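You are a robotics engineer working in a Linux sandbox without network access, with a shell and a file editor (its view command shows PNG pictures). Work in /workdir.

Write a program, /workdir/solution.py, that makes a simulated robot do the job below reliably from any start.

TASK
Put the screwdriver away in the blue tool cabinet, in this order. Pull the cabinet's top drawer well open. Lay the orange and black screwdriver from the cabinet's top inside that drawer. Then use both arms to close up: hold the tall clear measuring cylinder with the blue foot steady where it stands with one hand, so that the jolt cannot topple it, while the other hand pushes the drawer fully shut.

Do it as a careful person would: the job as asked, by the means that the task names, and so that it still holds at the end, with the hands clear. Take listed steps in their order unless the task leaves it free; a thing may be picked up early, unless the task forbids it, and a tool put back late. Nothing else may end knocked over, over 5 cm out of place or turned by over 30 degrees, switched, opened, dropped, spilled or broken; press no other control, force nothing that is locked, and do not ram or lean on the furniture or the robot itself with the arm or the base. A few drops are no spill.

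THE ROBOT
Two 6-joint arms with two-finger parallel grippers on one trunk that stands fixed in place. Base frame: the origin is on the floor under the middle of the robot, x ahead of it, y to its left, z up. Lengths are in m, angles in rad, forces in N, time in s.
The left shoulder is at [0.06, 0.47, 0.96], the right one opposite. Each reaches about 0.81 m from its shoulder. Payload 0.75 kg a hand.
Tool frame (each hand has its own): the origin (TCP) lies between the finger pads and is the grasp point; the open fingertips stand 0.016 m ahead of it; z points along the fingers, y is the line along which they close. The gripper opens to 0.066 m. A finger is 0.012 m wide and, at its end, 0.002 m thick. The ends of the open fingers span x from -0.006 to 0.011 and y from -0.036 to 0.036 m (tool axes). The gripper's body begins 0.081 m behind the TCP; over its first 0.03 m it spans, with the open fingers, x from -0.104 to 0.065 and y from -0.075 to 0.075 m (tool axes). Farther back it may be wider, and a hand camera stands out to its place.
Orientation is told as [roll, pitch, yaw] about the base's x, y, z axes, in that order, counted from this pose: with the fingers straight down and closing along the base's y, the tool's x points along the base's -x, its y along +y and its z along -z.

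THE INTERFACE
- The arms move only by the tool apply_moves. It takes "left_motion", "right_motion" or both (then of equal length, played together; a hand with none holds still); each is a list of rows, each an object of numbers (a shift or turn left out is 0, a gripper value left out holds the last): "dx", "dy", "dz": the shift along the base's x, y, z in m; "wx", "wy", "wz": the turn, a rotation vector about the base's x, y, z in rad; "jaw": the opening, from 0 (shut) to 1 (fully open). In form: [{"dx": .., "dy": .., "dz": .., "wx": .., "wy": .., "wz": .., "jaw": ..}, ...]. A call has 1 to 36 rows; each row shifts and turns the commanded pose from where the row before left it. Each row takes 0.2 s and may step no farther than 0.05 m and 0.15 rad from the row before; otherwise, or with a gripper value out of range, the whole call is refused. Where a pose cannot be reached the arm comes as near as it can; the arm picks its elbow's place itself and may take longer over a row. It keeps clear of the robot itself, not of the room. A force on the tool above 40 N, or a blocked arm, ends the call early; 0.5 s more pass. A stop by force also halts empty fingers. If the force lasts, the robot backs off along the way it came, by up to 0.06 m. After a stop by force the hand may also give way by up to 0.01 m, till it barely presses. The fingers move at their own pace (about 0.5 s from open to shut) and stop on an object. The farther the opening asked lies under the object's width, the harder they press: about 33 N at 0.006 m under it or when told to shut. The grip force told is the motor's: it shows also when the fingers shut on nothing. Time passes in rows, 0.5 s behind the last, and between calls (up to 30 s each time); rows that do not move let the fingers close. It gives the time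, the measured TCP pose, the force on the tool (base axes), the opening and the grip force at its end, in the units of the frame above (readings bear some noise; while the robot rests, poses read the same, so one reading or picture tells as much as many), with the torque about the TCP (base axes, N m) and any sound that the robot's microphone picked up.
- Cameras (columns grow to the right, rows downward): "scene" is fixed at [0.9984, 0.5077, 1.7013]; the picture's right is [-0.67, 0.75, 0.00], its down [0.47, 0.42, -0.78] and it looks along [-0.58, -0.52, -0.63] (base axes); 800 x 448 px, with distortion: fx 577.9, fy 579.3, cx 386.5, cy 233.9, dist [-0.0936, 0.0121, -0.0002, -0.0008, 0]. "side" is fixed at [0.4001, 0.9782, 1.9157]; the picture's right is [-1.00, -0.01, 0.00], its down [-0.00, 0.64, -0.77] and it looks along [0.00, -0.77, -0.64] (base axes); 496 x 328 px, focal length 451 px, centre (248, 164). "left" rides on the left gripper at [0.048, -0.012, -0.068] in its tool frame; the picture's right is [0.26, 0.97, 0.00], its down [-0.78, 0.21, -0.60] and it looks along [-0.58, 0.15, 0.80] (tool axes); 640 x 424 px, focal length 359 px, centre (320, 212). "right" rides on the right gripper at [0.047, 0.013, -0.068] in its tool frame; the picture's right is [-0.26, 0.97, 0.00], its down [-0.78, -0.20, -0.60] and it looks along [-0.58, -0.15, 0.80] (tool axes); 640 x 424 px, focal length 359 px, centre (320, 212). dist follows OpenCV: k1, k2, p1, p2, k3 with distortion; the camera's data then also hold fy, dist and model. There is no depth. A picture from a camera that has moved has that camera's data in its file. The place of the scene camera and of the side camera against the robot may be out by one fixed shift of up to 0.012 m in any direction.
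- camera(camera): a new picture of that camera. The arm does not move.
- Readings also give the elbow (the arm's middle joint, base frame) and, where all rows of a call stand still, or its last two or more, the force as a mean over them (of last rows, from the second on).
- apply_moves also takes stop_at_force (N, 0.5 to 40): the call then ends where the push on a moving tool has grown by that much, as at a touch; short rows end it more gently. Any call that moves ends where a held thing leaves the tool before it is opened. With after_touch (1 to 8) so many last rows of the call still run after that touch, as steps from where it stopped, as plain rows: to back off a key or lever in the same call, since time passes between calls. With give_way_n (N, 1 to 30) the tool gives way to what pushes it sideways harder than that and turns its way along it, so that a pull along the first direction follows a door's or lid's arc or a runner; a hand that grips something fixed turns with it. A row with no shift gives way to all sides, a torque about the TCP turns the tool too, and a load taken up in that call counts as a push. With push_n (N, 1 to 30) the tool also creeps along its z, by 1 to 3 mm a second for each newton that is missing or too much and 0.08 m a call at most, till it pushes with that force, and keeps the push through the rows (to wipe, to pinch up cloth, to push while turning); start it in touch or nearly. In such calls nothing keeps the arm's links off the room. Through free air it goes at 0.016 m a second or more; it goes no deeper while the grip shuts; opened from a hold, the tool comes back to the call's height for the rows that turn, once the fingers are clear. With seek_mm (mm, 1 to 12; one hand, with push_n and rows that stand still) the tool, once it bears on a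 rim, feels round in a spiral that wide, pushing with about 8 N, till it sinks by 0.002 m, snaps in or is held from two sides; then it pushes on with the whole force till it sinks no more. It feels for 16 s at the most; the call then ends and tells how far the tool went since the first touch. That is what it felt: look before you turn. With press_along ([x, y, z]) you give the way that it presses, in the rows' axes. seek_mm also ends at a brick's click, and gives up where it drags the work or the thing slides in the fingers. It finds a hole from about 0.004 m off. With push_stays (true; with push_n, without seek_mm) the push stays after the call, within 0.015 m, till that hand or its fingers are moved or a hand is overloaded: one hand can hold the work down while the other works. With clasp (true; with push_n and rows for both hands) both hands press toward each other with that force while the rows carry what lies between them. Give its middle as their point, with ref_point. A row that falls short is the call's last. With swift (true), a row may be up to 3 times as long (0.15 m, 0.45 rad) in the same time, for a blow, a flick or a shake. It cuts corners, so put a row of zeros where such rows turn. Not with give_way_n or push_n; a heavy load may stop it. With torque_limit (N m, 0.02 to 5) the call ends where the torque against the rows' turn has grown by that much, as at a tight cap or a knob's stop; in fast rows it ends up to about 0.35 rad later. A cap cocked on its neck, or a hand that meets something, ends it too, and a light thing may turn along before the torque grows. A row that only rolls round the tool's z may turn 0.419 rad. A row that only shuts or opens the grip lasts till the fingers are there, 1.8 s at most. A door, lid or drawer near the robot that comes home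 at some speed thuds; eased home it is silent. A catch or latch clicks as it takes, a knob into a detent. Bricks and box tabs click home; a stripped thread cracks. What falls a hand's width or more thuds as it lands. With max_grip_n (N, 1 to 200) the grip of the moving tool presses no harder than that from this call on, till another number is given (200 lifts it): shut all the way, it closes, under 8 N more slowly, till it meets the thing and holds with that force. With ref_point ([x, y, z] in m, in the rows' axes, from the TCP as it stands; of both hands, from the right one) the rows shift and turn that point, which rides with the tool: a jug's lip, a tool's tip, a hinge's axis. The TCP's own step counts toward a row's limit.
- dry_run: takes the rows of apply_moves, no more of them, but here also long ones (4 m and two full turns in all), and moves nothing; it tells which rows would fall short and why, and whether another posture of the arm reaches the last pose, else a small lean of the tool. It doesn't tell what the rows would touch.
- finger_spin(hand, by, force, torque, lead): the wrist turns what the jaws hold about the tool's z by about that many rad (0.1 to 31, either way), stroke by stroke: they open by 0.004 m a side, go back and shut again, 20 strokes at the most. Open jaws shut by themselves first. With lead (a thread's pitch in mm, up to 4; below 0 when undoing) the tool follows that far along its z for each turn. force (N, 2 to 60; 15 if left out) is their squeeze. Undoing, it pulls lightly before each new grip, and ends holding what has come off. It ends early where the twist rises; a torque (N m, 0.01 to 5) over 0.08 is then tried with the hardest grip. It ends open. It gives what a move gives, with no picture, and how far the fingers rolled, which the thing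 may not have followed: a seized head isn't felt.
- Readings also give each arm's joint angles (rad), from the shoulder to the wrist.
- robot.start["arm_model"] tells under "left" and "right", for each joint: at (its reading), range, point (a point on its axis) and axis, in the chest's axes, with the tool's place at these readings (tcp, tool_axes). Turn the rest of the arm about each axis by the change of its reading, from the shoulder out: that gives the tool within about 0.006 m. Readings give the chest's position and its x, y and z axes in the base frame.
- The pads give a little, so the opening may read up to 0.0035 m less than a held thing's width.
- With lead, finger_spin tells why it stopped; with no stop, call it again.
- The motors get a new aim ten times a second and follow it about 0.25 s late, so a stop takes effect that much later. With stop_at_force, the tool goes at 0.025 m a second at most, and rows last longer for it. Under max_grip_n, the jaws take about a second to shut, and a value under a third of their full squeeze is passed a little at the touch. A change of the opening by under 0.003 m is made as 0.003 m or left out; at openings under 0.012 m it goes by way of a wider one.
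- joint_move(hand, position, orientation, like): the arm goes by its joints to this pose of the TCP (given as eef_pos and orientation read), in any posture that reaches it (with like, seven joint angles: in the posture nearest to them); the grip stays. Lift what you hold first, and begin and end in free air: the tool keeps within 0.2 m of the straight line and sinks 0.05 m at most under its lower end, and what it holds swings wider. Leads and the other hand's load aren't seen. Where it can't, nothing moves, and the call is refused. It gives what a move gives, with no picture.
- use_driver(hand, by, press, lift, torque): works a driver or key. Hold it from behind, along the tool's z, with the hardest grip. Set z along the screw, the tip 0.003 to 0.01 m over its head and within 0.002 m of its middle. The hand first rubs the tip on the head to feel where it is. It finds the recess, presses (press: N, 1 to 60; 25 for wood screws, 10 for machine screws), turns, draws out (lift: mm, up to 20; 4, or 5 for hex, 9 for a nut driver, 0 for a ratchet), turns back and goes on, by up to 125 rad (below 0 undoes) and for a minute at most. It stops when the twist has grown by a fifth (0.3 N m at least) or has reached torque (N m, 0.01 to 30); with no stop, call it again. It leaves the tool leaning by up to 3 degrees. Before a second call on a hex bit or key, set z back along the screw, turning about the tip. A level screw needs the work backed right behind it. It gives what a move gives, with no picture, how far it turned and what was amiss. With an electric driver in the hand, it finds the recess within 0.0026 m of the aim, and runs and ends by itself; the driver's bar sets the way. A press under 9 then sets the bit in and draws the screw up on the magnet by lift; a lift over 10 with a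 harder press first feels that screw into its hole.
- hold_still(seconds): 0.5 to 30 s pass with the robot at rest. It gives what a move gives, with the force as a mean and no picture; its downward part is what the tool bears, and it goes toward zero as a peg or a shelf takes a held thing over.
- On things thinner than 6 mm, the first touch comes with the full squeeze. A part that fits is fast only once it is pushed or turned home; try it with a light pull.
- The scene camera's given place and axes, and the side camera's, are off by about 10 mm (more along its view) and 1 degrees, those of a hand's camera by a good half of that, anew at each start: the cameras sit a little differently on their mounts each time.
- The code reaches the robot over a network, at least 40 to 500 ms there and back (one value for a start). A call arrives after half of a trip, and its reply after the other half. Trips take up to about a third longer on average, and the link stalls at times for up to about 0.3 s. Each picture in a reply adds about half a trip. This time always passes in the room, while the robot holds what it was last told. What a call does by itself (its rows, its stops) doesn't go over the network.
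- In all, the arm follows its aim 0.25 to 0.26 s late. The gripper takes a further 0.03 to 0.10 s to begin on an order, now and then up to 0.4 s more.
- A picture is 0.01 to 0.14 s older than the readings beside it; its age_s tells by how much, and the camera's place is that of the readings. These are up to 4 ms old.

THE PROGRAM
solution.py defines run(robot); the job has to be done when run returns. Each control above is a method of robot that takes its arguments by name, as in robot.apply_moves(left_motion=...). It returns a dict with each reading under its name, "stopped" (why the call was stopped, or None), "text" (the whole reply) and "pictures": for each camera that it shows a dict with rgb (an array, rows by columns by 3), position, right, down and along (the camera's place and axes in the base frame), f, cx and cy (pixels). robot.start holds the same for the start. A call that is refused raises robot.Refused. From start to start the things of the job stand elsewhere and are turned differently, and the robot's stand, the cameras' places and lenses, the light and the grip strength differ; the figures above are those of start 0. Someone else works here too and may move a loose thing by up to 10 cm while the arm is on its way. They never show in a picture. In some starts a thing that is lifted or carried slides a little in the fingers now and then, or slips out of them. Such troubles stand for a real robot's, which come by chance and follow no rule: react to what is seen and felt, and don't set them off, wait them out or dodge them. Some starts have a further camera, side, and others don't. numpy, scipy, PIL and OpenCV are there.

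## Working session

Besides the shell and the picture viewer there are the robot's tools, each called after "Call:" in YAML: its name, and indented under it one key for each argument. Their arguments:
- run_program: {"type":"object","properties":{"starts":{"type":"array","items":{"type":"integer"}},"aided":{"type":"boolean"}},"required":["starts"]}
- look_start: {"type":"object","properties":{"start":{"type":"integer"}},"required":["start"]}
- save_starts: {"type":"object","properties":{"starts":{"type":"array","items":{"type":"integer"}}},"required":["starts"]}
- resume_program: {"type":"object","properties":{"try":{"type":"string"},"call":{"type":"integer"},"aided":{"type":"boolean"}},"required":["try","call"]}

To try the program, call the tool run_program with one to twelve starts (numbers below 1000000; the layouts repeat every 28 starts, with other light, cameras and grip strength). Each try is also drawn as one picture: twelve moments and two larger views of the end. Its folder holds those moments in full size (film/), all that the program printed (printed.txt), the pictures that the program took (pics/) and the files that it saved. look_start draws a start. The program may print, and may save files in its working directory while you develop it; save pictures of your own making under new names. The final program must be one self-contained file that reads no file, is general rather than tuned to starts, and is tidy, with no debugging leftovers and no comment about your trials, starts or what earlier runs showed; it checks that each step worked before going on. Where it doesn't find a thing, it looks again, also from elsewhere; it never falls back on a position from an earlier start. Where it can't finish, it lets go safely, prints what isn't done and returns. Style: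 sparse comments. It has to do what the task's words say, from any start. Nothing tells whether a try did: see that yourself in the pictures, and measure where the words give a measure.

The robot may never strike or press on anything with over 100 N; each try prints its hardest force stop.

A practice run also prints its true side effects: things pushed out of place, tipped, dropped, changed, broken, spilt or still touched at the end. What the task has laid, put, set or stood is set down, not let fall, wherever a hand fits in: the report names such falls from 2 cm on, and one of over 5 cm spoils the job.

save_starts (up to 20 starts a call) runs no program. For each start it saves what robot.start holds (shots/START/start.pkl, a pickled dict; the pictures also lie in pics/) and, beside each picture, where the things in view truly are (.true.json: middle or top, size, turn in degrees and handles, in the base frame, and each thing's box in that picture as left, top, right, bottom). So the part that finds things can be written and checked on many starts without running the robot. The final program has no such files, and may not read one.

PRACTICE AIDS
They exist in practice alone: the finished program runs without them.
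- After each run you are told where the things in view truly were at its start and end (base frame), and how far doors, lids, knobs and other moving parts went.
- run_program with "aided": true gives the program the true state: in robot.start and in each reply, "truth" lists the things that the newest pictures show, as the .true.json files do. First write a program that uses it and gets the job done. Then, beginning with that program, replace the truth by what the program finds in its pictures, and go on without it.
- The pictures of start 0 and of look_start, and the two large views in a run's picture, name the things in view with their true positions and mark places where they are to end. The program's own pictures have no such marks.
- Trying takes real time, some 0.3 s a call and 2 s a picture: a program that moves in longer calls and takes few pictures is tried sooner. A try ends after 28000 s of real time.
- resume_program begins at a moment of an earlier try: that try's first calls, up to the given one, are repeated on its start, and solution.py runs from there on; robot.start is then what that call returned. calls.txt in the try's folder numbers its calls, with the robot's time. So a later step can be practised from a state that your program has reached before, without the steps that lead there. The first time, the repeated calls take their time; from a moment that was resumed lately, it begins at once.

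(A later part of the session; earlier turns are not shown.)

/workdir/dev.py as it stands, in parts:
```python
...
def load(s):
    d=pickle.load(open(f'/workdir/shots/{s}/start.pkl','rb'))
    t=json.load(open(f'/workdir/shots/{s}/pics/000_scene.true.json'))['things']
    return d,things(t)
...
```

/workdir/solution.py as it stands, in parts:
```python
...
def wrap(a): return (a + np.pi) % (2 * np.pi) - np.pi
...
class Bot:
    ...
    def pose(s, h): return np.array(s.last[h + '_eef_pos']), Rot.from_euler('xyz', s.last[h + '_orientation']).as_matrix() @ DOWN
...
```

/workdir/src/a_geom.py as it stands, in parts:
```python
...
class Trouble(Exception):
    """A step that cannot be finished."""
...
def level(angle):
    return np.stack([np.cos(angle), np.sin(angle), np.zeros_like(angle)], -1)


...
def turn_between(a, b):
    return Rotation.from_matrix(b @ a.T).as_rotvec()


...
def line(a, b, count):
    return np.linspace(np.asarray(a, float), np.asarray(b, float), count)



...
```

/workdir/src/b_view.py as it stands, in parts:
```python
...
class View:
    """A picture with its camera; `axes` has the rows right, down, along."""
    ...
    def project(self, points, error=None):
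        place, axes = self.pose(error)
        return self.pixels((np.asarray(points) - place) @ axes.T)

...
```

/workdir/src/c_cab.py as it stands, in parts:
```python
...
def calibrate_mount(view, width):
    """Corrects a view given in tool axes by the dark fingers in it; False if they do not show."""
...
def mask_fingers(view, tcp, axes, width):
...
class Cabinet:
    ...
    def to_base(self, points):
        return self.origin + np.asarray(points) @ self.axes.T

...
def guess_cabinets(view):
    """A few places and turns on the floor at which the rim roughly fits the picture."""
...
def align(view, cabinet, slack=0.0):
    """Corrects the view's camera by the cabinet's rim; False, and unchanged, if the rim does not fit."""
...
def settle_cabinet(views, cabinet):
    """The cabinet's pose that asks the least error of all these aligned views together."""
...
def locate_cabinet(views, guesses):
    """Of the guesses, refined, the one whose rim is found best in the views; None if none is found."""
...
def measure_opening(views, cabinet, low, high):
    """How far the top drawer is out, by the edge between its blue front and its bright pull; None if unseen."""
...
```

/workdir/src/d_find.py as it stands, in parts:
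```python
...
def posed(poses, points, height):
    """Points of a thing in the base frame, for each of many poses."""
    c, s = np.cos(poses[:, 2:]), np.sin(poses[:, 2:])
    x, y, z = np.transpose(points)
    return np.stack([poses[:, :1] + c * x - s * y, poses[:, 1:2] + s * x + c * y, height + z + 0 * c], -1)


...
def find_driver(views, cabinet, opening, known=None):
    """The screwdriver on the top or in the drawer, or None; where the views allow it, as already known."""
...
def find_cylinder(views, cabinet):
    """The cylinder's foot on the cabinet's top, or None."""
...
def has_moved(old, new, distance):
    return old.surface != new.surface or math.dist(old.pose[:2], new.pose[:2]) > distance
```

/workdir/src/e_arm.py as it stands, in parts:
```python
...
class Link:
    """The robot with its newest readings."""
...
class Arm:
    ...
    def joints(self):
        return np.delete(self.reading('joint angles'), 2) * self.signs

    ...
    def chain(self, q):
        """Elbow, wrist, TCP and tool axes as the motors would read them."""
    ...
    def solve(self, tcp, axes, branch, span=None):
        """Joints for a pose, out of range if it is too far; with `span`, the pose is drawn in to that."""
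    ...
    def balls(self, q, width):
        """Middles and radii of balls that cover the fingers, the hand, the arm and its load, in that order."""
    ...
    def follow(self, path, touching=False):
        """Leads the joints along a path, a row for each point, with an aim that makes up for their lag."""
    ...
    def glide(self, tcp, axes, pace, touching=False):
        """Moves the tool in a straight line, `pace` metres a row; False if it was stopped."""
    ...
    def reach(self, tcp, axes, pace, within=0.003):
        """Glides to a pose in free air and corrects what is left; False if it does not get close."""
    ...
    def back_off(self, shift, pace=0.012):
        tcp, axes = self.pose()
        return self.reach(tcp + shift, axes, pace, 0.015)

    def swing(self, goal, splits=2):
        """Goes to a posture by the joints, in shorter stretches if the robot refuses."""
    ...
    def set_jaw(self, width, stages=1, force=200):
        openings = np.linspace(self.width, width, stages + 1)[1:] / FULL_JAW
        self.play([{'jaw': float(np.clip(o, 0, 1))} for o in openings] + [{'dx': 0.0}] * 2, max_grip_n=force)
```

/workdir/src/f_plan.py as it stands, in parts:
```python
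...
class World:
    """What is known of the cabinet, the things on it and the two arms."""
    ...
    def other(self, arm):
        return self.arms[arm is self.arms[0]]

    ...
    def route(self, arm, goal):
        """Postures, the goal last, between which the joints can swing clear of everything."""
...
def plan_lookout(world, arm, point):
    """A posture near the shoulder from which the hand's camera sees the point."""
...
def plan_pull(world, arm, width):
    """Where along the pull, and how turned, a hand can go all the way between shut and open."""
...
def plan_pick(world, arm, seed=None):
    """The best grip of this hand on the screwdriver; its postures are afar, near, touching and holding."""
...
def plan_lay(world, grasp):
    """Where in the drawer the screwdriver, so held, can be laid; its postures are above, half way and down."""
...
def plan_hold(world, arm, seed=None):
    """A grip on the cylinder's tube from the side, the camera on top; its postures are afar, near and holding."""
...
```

```bash
cd /workdir; cat > src/g_job.py <<'EOF'


# ---------------------------------------------------------------- the job

class Job:
    def __init__(self, robot):
        self.robot, self.link = robot, Link(robot)
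        self.arms = [Arm(self.link, name) for name in ('left', 'right')]
        self.world = World(self.arms)
        self.camera_errors = {name: None for name in ('scene', 'side') if name in robot.start['pictures']}
        self.shut_reading = 0.0

    # -- looking

    def picture(self, camera):
        return View(self.robot.camera(camera=camera)['pictures'][camera])

    def mask_arms(self, view, arms):
        eye = view.pose()[0]
        for arm in arms:
            middles, radii = (part[:FINGER_BALLS + 20] for part in arm.balls(arm.joints, arm.width))
            sizes = radii * view.focal[0] / np.linalg.norm(middles - eye, axis=1)
            for (u, v), size in zip(view.project(middles), sizes):
                cv2.circle(view.free, (int(u), int(v)), int(size) + 1, 0, -1)
        return view

    def fixed_views(self):
        views = []
        for name, error in self.camera_errors.items():
            view = self.picture(name)
            view.error = view.error if error is None else error
            self.mask_arms(view, self.arms)
            if error is not None or align(view, self.world.cabinet):
                self.camera_errors[name] = view.error
                views.append(view)
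        return views

    def hand_view(self, arm):
        """The hand's picture, with the camera on its true mount and the hand's known error."""
        view = self.picture(arm.name)
        axes = view.axes.T @ arm.told_mount[1]
        view.pivot = view.place - axes @ arm.told_mount[0]
        view.place, view.axes = view.pivot + axes @ arm.mount[0], arm.mount[1] @ axes.T
        mask_fingers(view, view.pivot, axes, arm.width)
        view.error, view.weight = np.r_[arm.shift, axes @ arm.twist], 2.0
        view.spread = np.array([0.004] * 3 + [1.2 * DEG] * 3) if arm.twist.any() else np.array([0.006] * 3 + [3 * DEG] * 3)
        return self.mask_arms(view, [self.world.other(arm)])

    def adopt_error(self, arm, view):
        arm.shift, arm.twist = view.error[:3], view.error[3:] @ arm.chain(arm.joints)[3]

    def look(self, *arms):
        """New views from the fixed cameras and these hands; they also renew the hands' errors and the cylinder's place."""
        views = self.fixed_views()
        for arm in arms:
            views.append(self.hand_view(arm))
            if align(views[-1], self.world.cabinet):
                self.adopt_error(arm, views[-1])
        self.world.cylinder = find_cylinder(views, self.world.cabinet) or self.world.cylinder
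        return views

    def search(self, find, places, arms):
        """What `find` makes of the views, if need be with the hands' cameras turned to these places of the cabinet."""
        found = find(self.look())
        for place in places:
            for arm in arms:
                if found is None:
                    self.travel(arm, plan_lookout(self.world, arm, self.world.cabinet.to_base(place)))
                    found = find(self.look(arm))
        return found

    def sight_driver(self, views):
        return find_driver(views, self.world.cabinet, self.world.opening, self.world.driver)

    # -- moving

    def travel(self, arm, goal):
        if abs(goal - arm.joints).max() > 0.08:
            for posture in self.world.route(arm, goal):
                arm.swing(posture)

    def park(self, arm):
        cabinet = self.world.cabinet
        self.travel(arm, plan_lookout(self.world, arm, cabinet.to_base([-0.2, 0, TOP]) if cabinet else level(0.0) + TOP * UP))

    # -- finding everything

    def calibrate(self, arm):
        """Finds the camera's true mount, with the floor behind the fingers."""
        for heading in (35, 55, 15) if arm.side > 0 else (-70, -50, -30):
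            place = arm.shoulder + 0.32 * level(heading * DEG) + 0.2 * UP
            self.travel(arm, arm.solve(place, aim(heading * DEG, 95 * DEG), 1))
            view = self.picture(arm.name)
            view.place, view.axes = arm.told_mount
            view.pivot = view.place
            if calibrate_mount(view, arm.width):
                arm.mount = view.pose()
                return

    def locate(self, views):
        cabinet, aligned = locate_cabinet(views, [guess for view in views for guess in guess_cabinets(view)])
        if cabinet:
            self.world.cabinet, self.world.cylinder = cabinet, find_cylinder(aligned, cabinet)

    def survey(self):
        world = self.world
        self.locate([self.mask_arms(View(self.robot.start['pictures'][name]), self.arms) for name in self.camera_errors])
        for arm in self.arms:
            self.calibrate(arm)
        fixed = {name: self.mask_arms(self.picture(name), self.arms) for name in self.camera_errors}
        if not world.cabinet:
            self.locate(list(fixed.values()))
        for arm in self.arms:
            self.park(arm)
        hands = {arm: self.hand_view(arm) for arm in self.arms}
        if not world.cabinet:
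            self.locate(list(hands.values()))
        if not world.cabinet:
            raise Trouble('the cabinet is not to be seen')
        fixed, hands = ({key: view for key, view in views.items() if align(view, world.cabinet, 0.02)} for views in (fixed, hands))
        views = [*fixed.values(), *hands.values()]
        if not views:
            raise Trouble("the cabinet's place is not certain")
        world.cabinet = settle_cabinet(views, world.cabinet)
        self.camera_errors.update({name: view.error for name, view in fixed.items()})
        for arm, view in hands.items():
            self.adopt_error(arm, view)
        world.cylinder = find_cylinder(views, world.cabinet) or world.cylinder
        self.shut_reading = measure_opening(views, world.cabinet, -0.01, 0.01) or 0.0

    # -- the drawer

    def sight_opening(self, expected, slack, arms):
        def measure(views):
            return measure_opening(views, self.world.cabinet, max(expected - slack, -0.01), expected + slack)

        found = self.search(measure, [(expected, 0, PULL_TOP)], arms)
        return None if found is None else found - self.shut_reading

    def open_drawer(self):
        world, out = self.world, self.world.cabinet.out
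        for _ in range(4):
            grasp = min((plan_pull(world, arm, FULL_JAW) for arm in self.arms), key=lambda g: g.cost)
            if grasp.cost >= UNFIT:
                raise Trouble("neither hand reaches the drawer's pull")
            arm, pull = grasp.arm, grasp.tcp + world.opening * out
            self.travel(arm, arm.solve(pull + 0.06 * out, grasp.axes, np.sign(grasp.postures[0, 4])))
            if arm.reach(pull + 0.04 * out, grasp.axes, 0.01):
                arm.glide(pull - 0.006 * out, grasp.axes, 0.006)
                arm.set_jaw(0)
                if 0.016 < arm.width < 0.034:
                    tcp, axes = arm.pose()
                    arm.glide(tcp + (WIDE_OPEN - world.opening) * out, axes, 0.014, touching=True)
                    world.opening += (arm.pose()[0] - tcp) @ out
                arm.set_jaw(FULL_JAW, 2)
                arm.back_off(0.05 * out)
            self.park(arm)
            seen = self.sight_opening(world.opening, 0.04, self.arms)
            seen = self.sight_opening(0.19, 0.19, self.arms) if seen is None else seen
            world.opening = world.opening if seen is None else max(seen, 0)
            if world.opening > WIDE_OPEN - 0.04:
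                return
        raise Trouble('the drawer does not come out')

    # -- the screwdriver

    def locate_driver(self):
        middle = self.world.opening / 2
        places = [(-0.2, 0, TOP), (middle, 0.1, DRAWER_FLOOR), (-0.15, 0.25, TOP), (middle, -0.15, DRAWER_FLOOR), (-0.2, -0.25, TOP)]
        self.world.driver = self.search(self.sight_driver, places, self.arms[::-1])
        if not self.world.driver:
            raise Trouble('the screwdriver is not to be seen')

    def approach_driver(self, grasp):
        """Brings the open hand near, looking on the way; the grasp as it then has to be, or None."""
        world, arm = self.world, grasp.arm
        arm.set_jaw(grasp.gape)
        self.travel(arm, grasp.postures[0])
        for stage in (0, 1):
            arm.reach(*arm.pose(grasp.postures[stage]), 0.01, (0.01, 0.004)[stage])
            seen = self.sight_driver(self.look(arm))
            if not seen or has_moved(world.driver, seen, 0.02) or abs(wrap(seen.pose[2] - world.driver.pose[2])) > 0.25:
                break
            world.driver = seen
            grasp = plan_pick(world, arm, grasp.choice)
            if grasp.cost >= UNFIT:
                break
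        else:
            if arm.reach(*arm.pose(grasp.postures[1]), 0.006):
                return grasp
        arm.back_off(0.06 * UP)
        return None

    def holds_driver(self, arm):
        return arm.width > 0.0015

    def pick_driver(self, grasp):
        arm = grasp.arm
        arm.glide(*arm.pose(grasp.postures[2]), 0.006, touching=True)
        arm.glide(grasp.tcp - 0.003 * UP, grasp.axes, 0.005, touching=True)
        arm.set_jaw(0, 6)
        if abs(arm.width - grasp.width) < 0.008 and self.holds_driver(arm):
            tcp, axes = arm.pose()
            arm.load = np.c_[(posed(self.world.driver.pose[None], DRIVER_BALLS[:, :3], self.world.driver.surface + AXIS_HEIGHT)[0]
                              - grasp.tcp) @ grasp.axes, DRIVER_BALLS[:, 3]]
            arm.glide(tcp + 0.035 * UP - 0.02 * axes[:, 2], axes, 0.007)
            if self.holds_driver(arm):
                return True
        self.let_go(arm, grasp.gape)
        return False

    def let_go(self, arm, width):
        arm.set_jaw(width, 4)
        arm.load = arm.load[:0]
        tcp, axes = arm.pose()
        arm.back_off(0.03 * UP - 0.02 * axes[:, 2], 0.008)
        arm.back_off(max(TOP + 0.06 - arm.pose()[0][2], 0.02) * UP, 0.02)

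    def lay_driver(self, grasp):
        """Carries the screwdriver into the drawer and sets it down; False if it is lost on the way."""
        arm, lay = grasp.arm, plan_lay(self.world, grasp)
        for goal in self.world.route(arm, lay.postures[0]):
            count = int(abs((goal - arm.joints) * [1.6, 1.6, 1, 0.8, 0.8, 0.6]).max() / 0.06) + 2
            arm.follow(line(arm.joints, goal, count)[1:])
            if not self.holds_driver(arm):
                break
        else:
            self.look(arm)
            arm.reach(lay.tcp + 0.14 * UP, lay.axes, 0.012, 0.01)
        for rise, pace in ((0.025, 0.015), (-0.008, 0.005)):
            if self.holds_driver(arm):
                arm.glide(lay.tcp + rise * UP, lay.axes, pace, touching=rise < 0)
        held = self.holds_driver(arm)
        self.let_go(arm, min(grasp.width + 0.025, FULL_JAW))
        return held

    def stow_driver(self):
        world, laid = self.world, False
        self.locate_driver()
        for _ in range(10):
            plans = sorted((plan_pick(world, arm) for arm in self.arms), key=lambda g: g.cost)
            plans = [(g.cost + plan_lay(world, g).cost, g) for g in plans if g.cost < UNFIT]
            cost, grasp = min(plans, key=lambda plan: plan[0], default=(UNFIT, None))
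            if cost >= UNFIT:
                raise Trouble('neither hand can take the screwdriver')
            self.park(world.other(grasp.arm))
            arm, grasp = grasp.arm, self.approach_driver(grasp)
            laid = grasp and self.pick_driver(grasp) and self.lay_driver(grasp)
            world.driver = self.sight_driver(self.look(arm))
            if not world.driver:
                self.park(arm)
                self.locate_driver()
            if laid and world.driver.surface == DRAWER_FLOOR:
                return
        raise Trouble('the screwdriver cannot be kept in the hand')

    # -- closing up

    def sight_cylinder(self, views):
        return find_cylinder(views, self.world.cabinet)

    def hold_cylinder(self, arm):
        world = self.world
        arm.set_jaw(FULL_JAW)
        for _ in range(6):
            grasp = plan_hold(world, arm)
            if grasp.cost >= UNFIT:
                break
            self.travel(arm, grasp.postures[0])
            for stage in (0, 1):
                arm.reach(*arm.pose(grasp.postures[stage]), 0.012, (0.01, 0.004)[stage])
                before = world.cylinder
                seen = self.sight_cylinder(self.look(arm))
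                grasp = plan_hold(world, arm, grasp.choice)
                if not seen or has_moved(before, seen, 0.02) or grasp.cost >= UNFIT:
                    break
            else:
                if arm.reach(*arm.pose(grasp.postures[1]), 0.006, 0.002) and arm.reach(grasp.tcp, grasp.axes, 0.007):
                    arm.set_jaw(0, 1, force=8)
                    if abs(arm.width - grasp.width) < 0.01:
                        return
            self.release_cylinder(arm)
        raise Trouble('the cylinder cannot be held')

    def release_cylinder(self, arm):
        arm.set_jaw(FULL_JAW, 5)
        arm.back_off(-0.09 * arm.pose()[1][:, 2], 0.01)

    def push_drawer(self, grasp):
        """Pushes on the pull with the fingertips till the drawer goes no farther."""
        world, arm, out = self.world, grasp.arm, self.world.cabinet.out
        home = grasp.tcp + 0.016 * out - 0.003 * UP
        arm.reach(home + (world.opening + 0.02) * out, grasp.axes, 0.01)
        for left, pace in ((0.03, 0.012), (0.0, 0.004)):
            arm.glide(home + left * out, grasp.axes, pace, touching=True)
        for _ in range(14):
            tcp, axes = arm.pose()
            arm.glide(tcp - 0.005 * out, axes, 0.003, touching=True)
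            if (tcp - arm.pose()[0]) @ out < 0.0015:
                break
        world.opening = max((arm.pose()[0] - home) @ out, 0)
        arm.back_off(0.05 * out)

    def close_up(self):
        world, out = self.world, self.world.cabinet.out
        for arm in self.arms:
            self.park(arm)
        world.cylinder = self.search(self.sight_cylinder, [(-0.25, y, TOP) for y in (0.15, -0.15)], self.arms[::-1])
        if not world.cylinder:
            raise Trouble('the cylinder is not to be seen')
        plans = [(plan_hold(world, arm), plan_pull(world, world.other(arm), FULL_JAW)) for arm in self.arms]
        hold, push = min(plans, key=lambda pair: pair[0].cost + pair[1].cost)
        if hold.cost + push.cost >= UNFIT:
            raise Trouble('the cylinder and the drawer cannot both be reached')
        push.arm.set_jaw(0.01)
        self.hold_cylinder(hold.arm)
        self.travel(push.arm, push.arm.solve(push.tcp + (world.opening + 0.05) * out, push.axes, np.sign(push.postures[0, 4])))
        for _ in range(3):
            self.push_drawer(push)
            seen = self.sight_opening(0, 0.06, [push.arm])
            world.opening = world.opening if seen is None else max(seen, 0)
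            if world.opening < 0.004:
                break
        self.release_cylinder(hold.arm)
        for arm in self.arms:
            self.park(arm)
        if world.opening >= 0.004:
            raise Trouble('the drawer does not shut fully')


def run(robot):
    job = Job(robot)
    steps = [(job.survey, 'finding the cabinet'), (job.open_drawer, 'opening the drawer'),
             (job.stow_driver, 'laying the screwdriver in it'), (job.close_up, 'shutting it with the cylinder held')]
    for number, (step, _) in enumerate(steps):
        try:
            step()
        except (Trouble, robot.Refused) as trouble:
            print(f'Stopped: {trouble}. Not done: ' + '; '.join(name for _, name in steps[number:]) + '.')
            return
    print('Done: the screwdriver lies in the shut top drawer.')
EOF
cat > src/z_dev.py <<'EOF'


# ================= development logging (not part of the final program)
import pickle, traceback, time as _time
np.set_printoptions(precision=3, suppress=True, linewidth=220)
_LOG, _REC, _N = [], [], [0]
def _log(*a): _LOG.append(' '.join(str(x) for x in a))
def _short(r):
    if isinstance(r, Grasp): return f'{r.arm.name} cost {r.cost:.1f} {r.choice} tcp {r.tcp}'
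    if isinstance(r, Sighting): return f'{r.pose[:2].round(4)} yaw {wrap(r.pose[2]) / DEG:.1f} z {r.surface} m {r.match:.2f}'
    if isinstance(r, Cabinet): return f'{r.origin[:2].round(4)} {r.yaw / DEG:.2f}'
    if isinstance(r, list) and r and isinstance(r[0], np.ndarray): return f'{len(r)} legs'
    return r if isinstance(r, (bool, float, np.bool_, type(None))) else ''
def _wrapf(name):
    f = globals()[name]
    def g(*a, **k):
        r = f(*a, **k); _log('   ', name, _short(r)); return r
    globals()[name] = g
for _n in ('find_driver', 'find_cylinder', 'measure_opening', 'plan_pull', 'plan_pick', 'plan_lay', 'plan_hold', 'calibrate_mount'): _wrapf(_n)
def _wrapm(cls, name):
    f = getattr(cls, name)
    def g(self, *a, **k):
        _log('>>', name); r = f(self, *a, **k); _log('<<', name, _short(r)); return r
    setattr(cls, name, g)
for _n in ('survey', 'open_drawer', 'approach_driver', 'pick_driver', 'lay_driver', 'hold_cylinder', 'push_drawer', 'release_cylinder', 'close_up'): _wrapm(Job, _n)
_call = Link.call
def _c(self, control, **kw):
    h = kw.get('hand') or ('left' if 'left_motion' in kw else 'right')
    try: r = _call(self, control, **kw)
    except Exception as e:
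        _log('REFUSED', control, h, e); _N[0] += 1; raise
    _N[0] += 1; d = self.readings
    snd = [l for l in d['text'].split('\n') if 'sound' in l.lower() or 'heard' in l.lower()]
    _log(f"{_N[0]:3d} t{d['time']:6.1f} {control[:5]} {h[0]} n{len(kw.get(h + '_motion', [])):2d}", np.array(d[h + '_eef_pos']).round(4).tolist(), 'F', d[h + '_wrist_force'], 'w', d[h + '_width'], d[h + '_grip_force'], 'STOP ' + str(r) if r else '', *snd)
    _REC.append(('call', _N[0], control, kw, {k: v for k, v in d.items() if k != 'pictures'}))
    return r
Link.call = _c
_glide = Arm.glide
def _g(self, tcp, axes, pace, touching=False):
    r = _glide(self, tcp, axes, pace, touching); p, R = self.pose()
    _log('        miss', ((p - tcp) * 1000).round(1), 'deg', round(np.linalg.norm(turn_between(R, axes)) / DEG, 1), 'touch' if touching else '', 'q', self.joints.round(2)); return r
Arm.glide = _g
_pic = Job.picture
def _p(self, camera):
    v = _pic(self, camera); _N[0] += 1; v.tag = f'{_N[0]:03d}_{camera}'; _REC.append(('view', v)); return v
Job.picture = _p
_adopt = Job.adopt_error
def _a(self, arm, view):
    _adopt(self, arm, view); _log('    error', view.tag, (arm.shift * 1000).round(1), (arm.twist / DEG).round(1))
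Job.adopt_error = _a
_init = Job.__init__
_J = []
def _i(self, robot): _init(self, robot); _J.append(self)
Job.__init__ = _i
_run = run
def run(robot):
    try: _run(robot)
    except Exception:
        _log(traceback.format_exc()); print(traceback.format_exc()[-600:])
    finally:
        j = _J[0]; _log('cabinet', _short(j.world.cabinet), 'shut', j.shut_reading)
        open('log.txt', 'w').write('\n'.join(_LOG) + '\n')
        out = []
        for r in _REC:
            if r[0] == 'view':
                v = r[1]; r = ('view', {k: x for k, x in v.__dict__.items() if k not in ('rgb', 'light', 'blue', 'orange', 'free')}, cv2.imencode('.png', (v.free * 255).astype(np.uint8))[1])
            out.append(r)
        c = j.world.cabinet
        pickle.dump((out, c and (*c.origin[:2], c.yaw)), open('rec.pkl', 'wb'))
EOF
cat > build.sh <<'EOF'
#!/bin/bash
cd /workdir
if [ "$1" = final ]; then cat src/[a-g]_*.py > solution.py; else cat src/[a-g]_*.py src/z_dev.py $2 > solution.py; fi
python3 -c "import solution" && wc -l solution.py
EOF
chmod +x build.sh; ./build.sh; df -h /workdir | tail -1
```

```text
1355 solution.py
/dev/vda        252G  2.3G   79G   3% /
```

Call:
run_program:
  starts: [0]

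```text
start 0: the program ran to its end; ended at 149 s after 92 calls; force stops 2, the hardest at 57 N; side effects: none; picture: runs/010_start0/film.png
truly, at the start (base frame, m): top tool cabinet drawer middle [0.779, -0.072, 0.872], slid to 0.0 (shut 0.0, open 0.375); cross screwdriver middle [0.624, -0.101, 0.975], turned 45.0 degrees; 250 ml measuring cylinder middle [0.682, -0.185, 1.09], turned 0.0 degrees
truly, at the end (base frame, m): top tool cabinet drawer middle [0.779, -0.072, 0.872], slid to -0.0 (shut 0.0, open 0.375); cross screwdriver middle [0.734, -0.187, 0.867], turned 58.0 degrees; 250 ml measuring cylinder middle [0.681, -0.181, 1.09], turned 1.0 degrees
truly, parts that move: top tool cabinet drawer slides from 0 (shut) to 375 (open) mm: 0 at the start, 0 to 307.3 on the way, -0 at the end; second tool cabinet drawer slides from 0 (shut) to 375 (open) mm: 0 at the start, 0 to 0 on the way, 0 at the end; third tool cabinet drawer slides from 0 (shut) to 375 (open) mm: 0 at the start, 0 to 0 on the way, 0 at the end; fourth tool cabinet drawer slides from 0 (shut) to 375 (open) mm: 0 at the start, 0 to 0 on the way, 0 at the end
Done: the screwdriver lies in the shut top drawer.
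```

```bash
cd /workdir; wc -l src/*.py; cut -c1-190 runs/010_start0/log.txt
```

```text
   98 src/a_geom.py
   84 src/b_view.py
  247 src/c_cab.py
  140 src/d_find.py
  166 src/e_arm.py
  210 src/f_plan.py
  341 src/g_job.py
   69 src/z_dev.py
 1355 total
>> survey
    find_cylinder [ 0.697 -0.181] yaw 28.6 z 0.96 m 1.38
  1 t   6.6 joint l n 0 [0.3232, 0.6541, 1.1599] F [14.2, 8.8, 11.2] w 0.066 0.2 
    calibrate_mount True
  3 t   9.0 joint r n 0 [0.1693, -0.7703, 1.1639] F [-3.6, 13.2, -12.3] w 0.066 0.1 
    calibrate_mount True
  7 t  13.0 joint l n 0 [0.3569, 0.2496, 1.2804] F [0.5, 0.5, -8.6] w 0.066 0.0 
  8 t  15.9 joint r n 0 [0.3814, -0.3117, 1.2732] F [3.5, 1.1, -1.4] w 0.066 0.2 
    error 009_left [-0.1  2.9 -5.4] [ 2.2 -0.2  1.4]
    error 010_right [ 2.7 -1.7 -1.7] [-0.5 -0.4  0.6]
    find_cylinder [ 0.681 -0.186] yaw 29.2 z 0.96 m 2.83
    measure_opening -0.0010000000000000078
<< survey None
>> open_drawer
    plan_pull left cost 1.5 [ 0.081  0.022  0.161  0.563 -0.422] tcp [ 0.605 -0.014  0.912]
    plan_pull right cost 299.5 [ 0.2    0.4    0.328 -0.976  0.904] tcp [ 0.521 -0.098  0.912]
 11 t  20.8 joint l n 0 [0.5618, 0.0242, 0.9173] F [5.5, -2.8, 6.1] w 0.066 0.1 
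 12 t  22.2 apply l n 3 [0.5772, 0.0107, 0.9177] F [-16.0, 13.5, 5.2] w 0.066 0.1 
        miss [-0.2 -0.7 -0.1] deg 0.4  q [-0.71  0.8   1.43  0.11 -0.54  1.46]
 13 t  24.5 apply l n 8 [0.6097, -0.0207, 0.9179] F [-18.6, 17.0, 5.0] w 0.066 0.1 
        miss [0.  0.4 0.8] deg 0.1  q [-0.72  0.94  1.14  0.13 -0.39  1.43]
 14 t  26.3 apply l n 3 [0.61, -0.0211, 0.9166] F [-17.8, 15.7, 4.4] w 0.025 32.9 
 15 t  31.7 apply l n23 [0.3921, 0.1957, 0.9172] F [9.9, -11.3, -2.7] w 0.0244 33.0 
        miss [ 0.3 -3.   0.4] deg 0.8 touch q [-0.62  0.31  2.54  0.15 -1.18  1.51]
 16 t  33.4 apply l n 4 [0.3919, 0.2003, 0.9132] F [7.8, -7.0, -10.1] w 0.066 0.1 
 17 t  35.2 apply l n 5 [0.3581, 0.2357, 0.908] F [8.0, -6.6, -13.6] w 0.066 0.0 
        miss [ 1.5 -0.8 -5.3] deg 0.6  q [-0.57  0.28  2.72  0.19 -1.29  1.53]
 18 t  37.0 joint l n 0 [0.3785, 0.3276, 0.9589] F [10.7, -4.8, -13.8] w 0.066 0.1 
 19 t  39.0 joint l n 0 [0.451, 0.2181, 1.1753] F [0.6, -1.6, -10.6] w 0.066 0.0 
 20 t  41.9 joint l n 0 [0.3516, 0.2454, 1.2884] F [-8.5, 8.1, -19.4] w 0.066 0.1 
    find_cylinder [ 0.682 -0.185] yaw 28.5 z 0.96 m 1.36
    measure_opening 0.3066281236371148
<< open_drawer None
    find_cylinder [ 0.682 -0.185] yaw 28.5 z 0.96 m 1.36
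    find_driver [ 0.583 -0.143] yaw 44.7 z 0.96 m 1.56
    plan_pick left cost 250.8 [ 0.03   0.044 -0.95  -0.244  0.008] tcp [ 0.6   -0.116  0.978]
    plan_pick right cost 1.1 [-0.015 -0.362  0.054  0.443  0.006] tcp [ 0.571 -0.155  0.982]
    plan_lay right cost 0.3 [ 0.091  0.18   1.253 -0.049] tcp [ 0.465 -0.035  0.874]
>> approach_driver
 25 t  45.3 apply r n 3 [0.3786, -0.3114, 1.2794] F [3.2, 0.8, 1.7] w 0.066 0.0 
 26 t  47.1 joint r n 0 [0.5462, -0.181, 1.0809] F [-22.2, -12.2, -10.6] w 0.066 0.0 
 27 t  48.3 apply r n 1 [0.5462, -0.1801, 1.0804] F [-24.4, -12.3, -12.9] w 0.066 0.2 
        miss [-0.6  1.6  3.3] deg 0.5  q [ 0.49  0.58  0.7   0.14  1.53 -0.28]
    error 030_right [ 2.5 -1.3  0.2] [-0.1 -0.4  0.6]
    find_cylinder [ 0.683 -0.186] yaw -27.8 z 0.96 m 2.03
    find_driver [ 0.586 -0.143] yaw 45.0 z 0.96 m 2.45
    plan_pick right cost 1.1 [-0.02  -0.366  0.063  0.392  0.006] tcp [ 0.571 -0.158  0.981]
 31 t  52.3 apply r n 7 [0.5604, -0.1677, 1.0203] F [3.4, 2.2, 7.1] w 0.066 0.0 
        miss [0.  1.  0.6] deg 0.4  q [ 0.49  0.61  0.84  0.16  1.36 -0.31]
    error 034_right [ 2.8 -1.6  2.5] [-0.2 -0.1  0.6]
    find_cylinder [ 0.685 -0.185] yaw 31.7 z 0.96 m 1.56
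    find_driver [ 0.587 -0.142] yaw 45.0 z 0.96 m 2.35
    plan_pick right cost 0.9 [-0.02  -0.372 -0.04   0.384  0.005] tcp [ 0.572 -0.158  0.981]
 35 t  55.8 apply r n 5 [0.5584, -0.1668, 1.0147] F [21.4, 11.2, 4.8] w 0.066 0.0 
        miss [ 0.5 -1.3 -2.3] deg 0.6  q [ 0.53  0.57  0.93  0.05  1.28 -0.27]
<< approach_driver right cost 0.9 [-0.02  -0.372 -0.04   0.384  0.005] tcp [ 0.572 -0.158  0.981]
>> pick_driver
 36 t  58.0 apply r n 7 [0.5673, -0.1565, 0.9885] F [-5.3, -5.6, 8.9] w 0.066 0.0 
        miss [-1.8 -0.1  9.8] deg 0.8 touch q [ 0.54  0.62  0.94  0.06  1.21 -0.29]
 37 t  59.4 apply r n 3 [0.5676, -0.1564, 0.9884] F [5.8, 1.0, 21.1] w 0.066 0.0 
        miss [-1.5 -0.  13. ] deg 1.1 touch q [ 0.54  0.61  0.95  0.06  1.19 -0.29]
 38 t  61.9 apply r n 8 [0.5688, -0.1541, 0.9781] F [-1.6, -1.1, 7.0] w 0.0314 33.2 
 39 t  64.3 apply r n 8 [0.5641, -0.1571, 1.0323] F [1.9, 0.5, -9.2] w 0.0314 33.1 
        miss [1.2 1.5 1.4] deg 0.6  q [ 0.54  0.61  0.8   0.04  1.34 -0.26]
<< pick_driver True
>> lay_driver
    plan_lay right cost 0.2 [ 0.085  0.17   1.036 -0.013] tcp [ 0.471 -0.035  0.873]
 40 t  66.6 apply r n 7 [0.4671, -0.0325, 1.0234] F [-19.0, -21.3, -9.9] w 0.0314 32.8 
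    find_cylinder [ 0.682 -0.185] yaw 28.5 z 0.96 m 1.37
 44 t  69.2 apply r n 2 [0.4679, -0.0342, 1.0058] F [21.5, 20.5, 5.0] w 0.0314 32.7 
        miss [-0.3 -1.2 -4.7] deg 1.1  q [ 0.8   0.65  0.82  0.07  1.32 -0.27]
 45 t  71.6 apply r n 8 [0.4654, -0.0316, 0.8963] F [2.4, 2.2, 6.3] w 0.0314 32.8 
        miss [-3.5  2.1  0.8] deg 0.7  q [ 0.8   0.68  1.14  0.1   0.96 -0.3 ]
 46 t  73.8 apply r n 7 [0.4705, -0.0326, 0.8699] F [-0.4, 1.0, 10.5] w 0.0314 33.1 
        miss [2.3 0.3 7.1] deg 1.0 touch q [ 0.8   0.71  1.18  0.08  0.88 -0.3 ]
 47 t  77.0 apply r n 6 [0.4709, -0.0325, 0.8702] F [-4.5, -4.4, -1.2] w 0.0574 0.0 
 48 t  79.1 apply r n 7 [0.4698, -0.0386, 0.9212] F [0.1, 0.5, -9.0] w 0.0574 0.0 
        miss [3.1 0.2 1.6] deg 1.0  q [ 0.79  0.63  1.14  0.06  0.98 -0.27]
 49 t  80.9 apply r n 5 [0.4704, -0.0396, 1.02] F [-18.2, -18.7, -9.1] w 0.0574 0.0 
        miss [ 0.8 -1.5  2.4] deg 0.3  q [ 0.79  0.61  0.86  0.05  1.28 -0.25]
<< lay_driver True
    error 052_right [ 3.7 -2.1  4.2] [-0.3  0.3 -0.1]
    find_cylinder [ 0.682 -0.185] yaw 29.5 z 0.96 m 1.37
    find_driver [ 0.483 -0.017] yaw 56.9 z 0.852 m 1.96
>> close_up
 53 t  84.4 joint r n 0 [0.3747, -0.3098, 1.2638] F [10.9, 7.3, 11.4] w 0.0574 0.0 
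    find_cylinder [ 0.682 -0.185] yaw 28.5 z 0.96 m 1.36
    find_cylinder [ 0.682 -0.185] yaw 28.5 z 0.96 m 1.36
    plan_hold left cost 285.3 [-0.     0.027  0.137 -0.075] tcp [ 0.684 -0.187  1.097]
    plan_pull right cost 299.2 [ 0.2    0.4    0.356 -0.98   0.915] tcp [ 0.521 -0.098  0.912]
    plan_hold right cost 1.3 [-0.181  0.     0.138  0.636] tcp [ 0.685 -0.184  1.098]
    plan_pull left cost 1.5 [ 0.083  0.024  0.16   0.702 -0.62 ] tcp [ 0.604 -0.016  0.912]
 56 t  87.6 apply l n 3 [0.3511, 0.2445, 1.289] F [-7.6, 4.5, -12.6] w 0.0101 0.0 
>> hold_cylinder
 57 t  89.8 apply r n 3 [0.3739, -0.3103, 1.263] F [2.5, 1.7, 5.9] w 0.066 0.1 
    plan_hold right cost 1.3 [-0.181  0.     0.138  0.636] tcp [ 0.685 -0.184  1.098]
 58 t  93.7 joint r n 0 [0.5535, -0.2127, 1.0946] F [0.4, 0.9, 4.5] w 0.066 0.1 
 59 t  94.6 apply r n 1 [0.5541, -0.2158, 1.0934] F [-0.4, 0.5, 5.5] w 0.066 0.0 
        miss [-0.8 -1.3 -1. ] deg 0.4  q [ 0.6   0.16  1.95 -2.52  0.62 -0.52]
    error 062_right [ 4.9 -3.8 -1.4] [-0.4 -0.9  0.5]
    find_cylinder [ 0.686 -0.185] yaw 29.7 z 0.96 m 2.15
    find_cylinder [ 0.686 -0.185] yaw 29.7 z 0.96 m 2.15
    plan_hold right cost 1.0 [-0.174  0.     0.139  0.629] tcp [ 0.689 -0.184  1.099]
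 63 t  98.0 apply r n 6 [0.6215, -0.1965, 1.1036] F [-14.3, -6.5, 0.0] w 0.066 0.1 
        miss [0.2 0.3 3.7] deg 1.1  q [ 0.54  0.34  1.66 -2.57  0.52 -0.54]
    error 066_right [ 5.6 -3.8 -1.5] [-0.4 -1.   0.4]
    find_cylinder [ 0.687 -0.185] yaw 29.7 z 0.96 m 2.12
    find_cylinder [ 0.687 -0.185] yaw 29.7 z 0.96 m 2.12
    plan_hold right cost 1.1 [-0.165  0.     0.139  0.634] tcp [ 0.69  -0.184  1.099]
 67 t 100.5 apply r n 1 [0.6215, -0.1978, 1.0941] F [1.4, 0.9, 6.0] w 0.066 0.1 
        miss [ 0.1 -0.9 -5.9] deg 1.0  q [ 0.54  0.35  1.66 -2.56  0.52 -0.52]
 68 t 101.6 apply r n 1 [0.6214, -0.1989, 1.1009] F [3.4, 1.2, -6.7] w 0.066 0.1 
        miss [-0.1 -1.7  1.2] deg 1.0  q [ 0.54  0.34  1.66 -2.55  0.52 -0.52]
 69 t 102.7 apply r n 1 [0.6205, -0.1953, 1.1035] F [-11.7, -6.7, -0.9] w 0.066 0.0 
        miss [-0.9  1.9  4.1] deg 0.8  q [ 0.54  0.34  1.66 -2.59  0.52 -0.51]
 70 t 103.7 apply r n 1 [0.622, -0.1979, 1.0988] F [-14.2, -8.7, -0.1] w 0.066 0.0 
        miss [ 0.7 -0.6 -1.8] deg 0.5  q [ 0.54  0.35  1.66 -2.56  0.52 -0.53]
 71 t 106.4 apply r n10 [0.6835, -0.1763, 1.1008] F [-17.6, -8.1, -1.0] w 0.066 0.1 
        miss [-1.1  4.6  0.5] deg 0.4  q [ 0.51  0.55  1.32 -2.46  0.39 -0.66]
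 72 t 107.4 apply r n 1 [0.6852, -0.1819, 1.0947] F [19.3, 9.2, -2.0] w 0.066 0.0 
        miss [ 0.8 -1.5 -4.7] deg 0.4  q [ 0.5   0.55  1.34 -2.53  0.39 -0.58]
 73 t 108.4 apply r n 1 [0.6848, -0.1802, 1.101] F [1.9, -0.3, -7.0] w 0.066 0.1 
        miss [ 0.9 -0.2  0.8] deg 0.4  q [ 0.5   0.55  1.32 -2.48  0.4  -0.63]
 74 t 111.3 apply r n 3 [0.6847, -0.1797, 1.1046] F [8.8, 4.7, 0.0] w 0.0433 9.7 
<< hold_cylinder None
 75 t 113.7 joint l n 0 [0.4649, 0.1731, 1.2582] F [1.5, -1.8, 9.5] w 0.0101 0.0 
 76 t 116.8 joint l n 0 [0.3842, 0.2917, 0.9777] F [2.9, -4.0, 10.2] w 0.0101 0.0 
 77 t 118.0 joint l n 0 [0.3533, 0.2374, 0.9192] F [-7.9, 6.7, 8.7] w 0.0101 0.1 
>> push_drawer
 78 t 119.2 apply l n 2 [0.366, 0.2257, 0.9178] F [-8.2, 7.2, 7.1] w 0.0101 0.1 
        miss [ 3.5 -0.1  3.4] deg 0.7  q [-0.59  0.26  2.68  0.18 -1.27  1.52]
 79 t 120.1 apply l n 1 [0.3607, 0.2262, 0.9127] F [5.1, -2.1, 5.1] w 0.0101 0.2 
        miss [-1.9  0.3 -1.8] deg 0.7  q [-0.6   0.26  2.7   0.17 -1.26  1.51]
 80 t 125.9 apply l n25 [0.5708, 0.0169, 0.9124] F [-16.0, 16.5, 5.5] w 0.0101 0.0 
        miss [-0.8  2.5 -2. ] deg 0.9 touch q [-0.71  0.78  1.48  0.09 -0.56  1.47]
 81 t 128.8 apply l n 9 [0.5888, -0.0069, 0.9115] F [-4.2, 5.3, 0.5] w 0.0102 0.6 STOP stopped in row 9 (left hand): the force on the tool passed its limit at 40 N (the readings are from aft
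        miss [-4.3 -0.1 -3.2] deg 0.9 touch q [-0.72  0.87  1.31  0.12 -0.48  1.45]
 82 t 130.0 apply l n 2 [0.5893, -0.0072, 0.9107] F [-15.2, 10.5, 8.3] w 0.011 3.3 STOP stopped in row 2 (left hand): the force on the tool passed its limit at 57 N (the readings are from af
        miss [-2.8  3.6 -0.1] deg 0.5 touch q [-0.72  0.87  1.3   0.1  -0.48  1.47]
 83 t 131.8 apply l n 5 [0.5531, 0.0287, 0.9021] F [15.6, -14.2, -9.6] w 0.0101 0.1 
        miss [-1.1 -0.2 -9. ] deg 1.0  q [-0.71  0.75  1.58  0.11 -0.62  1.47]
<< push_drawer None
    find_cylinder [ 0.679 -0.186] yaw -29.8 z 0.96 m 1.31
    measure_opening -8.673617379884035e-18
>> release_cylinder
 86 t 135.0 apply r n 7 [0.6831, -0.1788, 1.1097] F [-3.0, -1.2, -0.7] w 0.066 0.1 
 87 t 137.8 apply r n10 [0.5982, -0.2008, 1.0897] F [15.4, 9.4, -2.2] w 0.066 0.1 
        miss [  1.9   0.5 -18.3] deg 1.3  q [ 0.56  0.3   1.77 -2.58  0.59 -0.5 ]
 88 t 139.0 apply r n 2 [0.5971, -0.1999, 1.1091] F [1.5, 0.1, -9.7] w 0.066 0.1 
        miss [0.4 2.3 0.6] deg 0.3  q [ 0.56  0.27  1.75 -2.58  0.56 -0.51]
<< release_cylinder None
 89 t 142.4 joint l n 0 [0.3513, 0.241, 1.2854] F [0.8, -3.6, -6.5] w 0.0101 0.1 
 90 t 144.4 joint r n 0 [0.579, -0.2851, 1.2] F [3.5, -0.4, -7.7] w 0.066 0.0 
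 91 t 147.3 joint r n 0 [0.4025, -0.3262, 1.2563] F [0.8, 1.9, -7.4] w 0.066 0.0 
 92 t 148.4 joint r n 0 [0.3737, -0.308, 1.2726] F [2.2, 0.8, -8.7] w 0.066 0.1 
<< close_up None
cabinet [0.663 0.043] 134.68 shut -0.0010000000000000078
```

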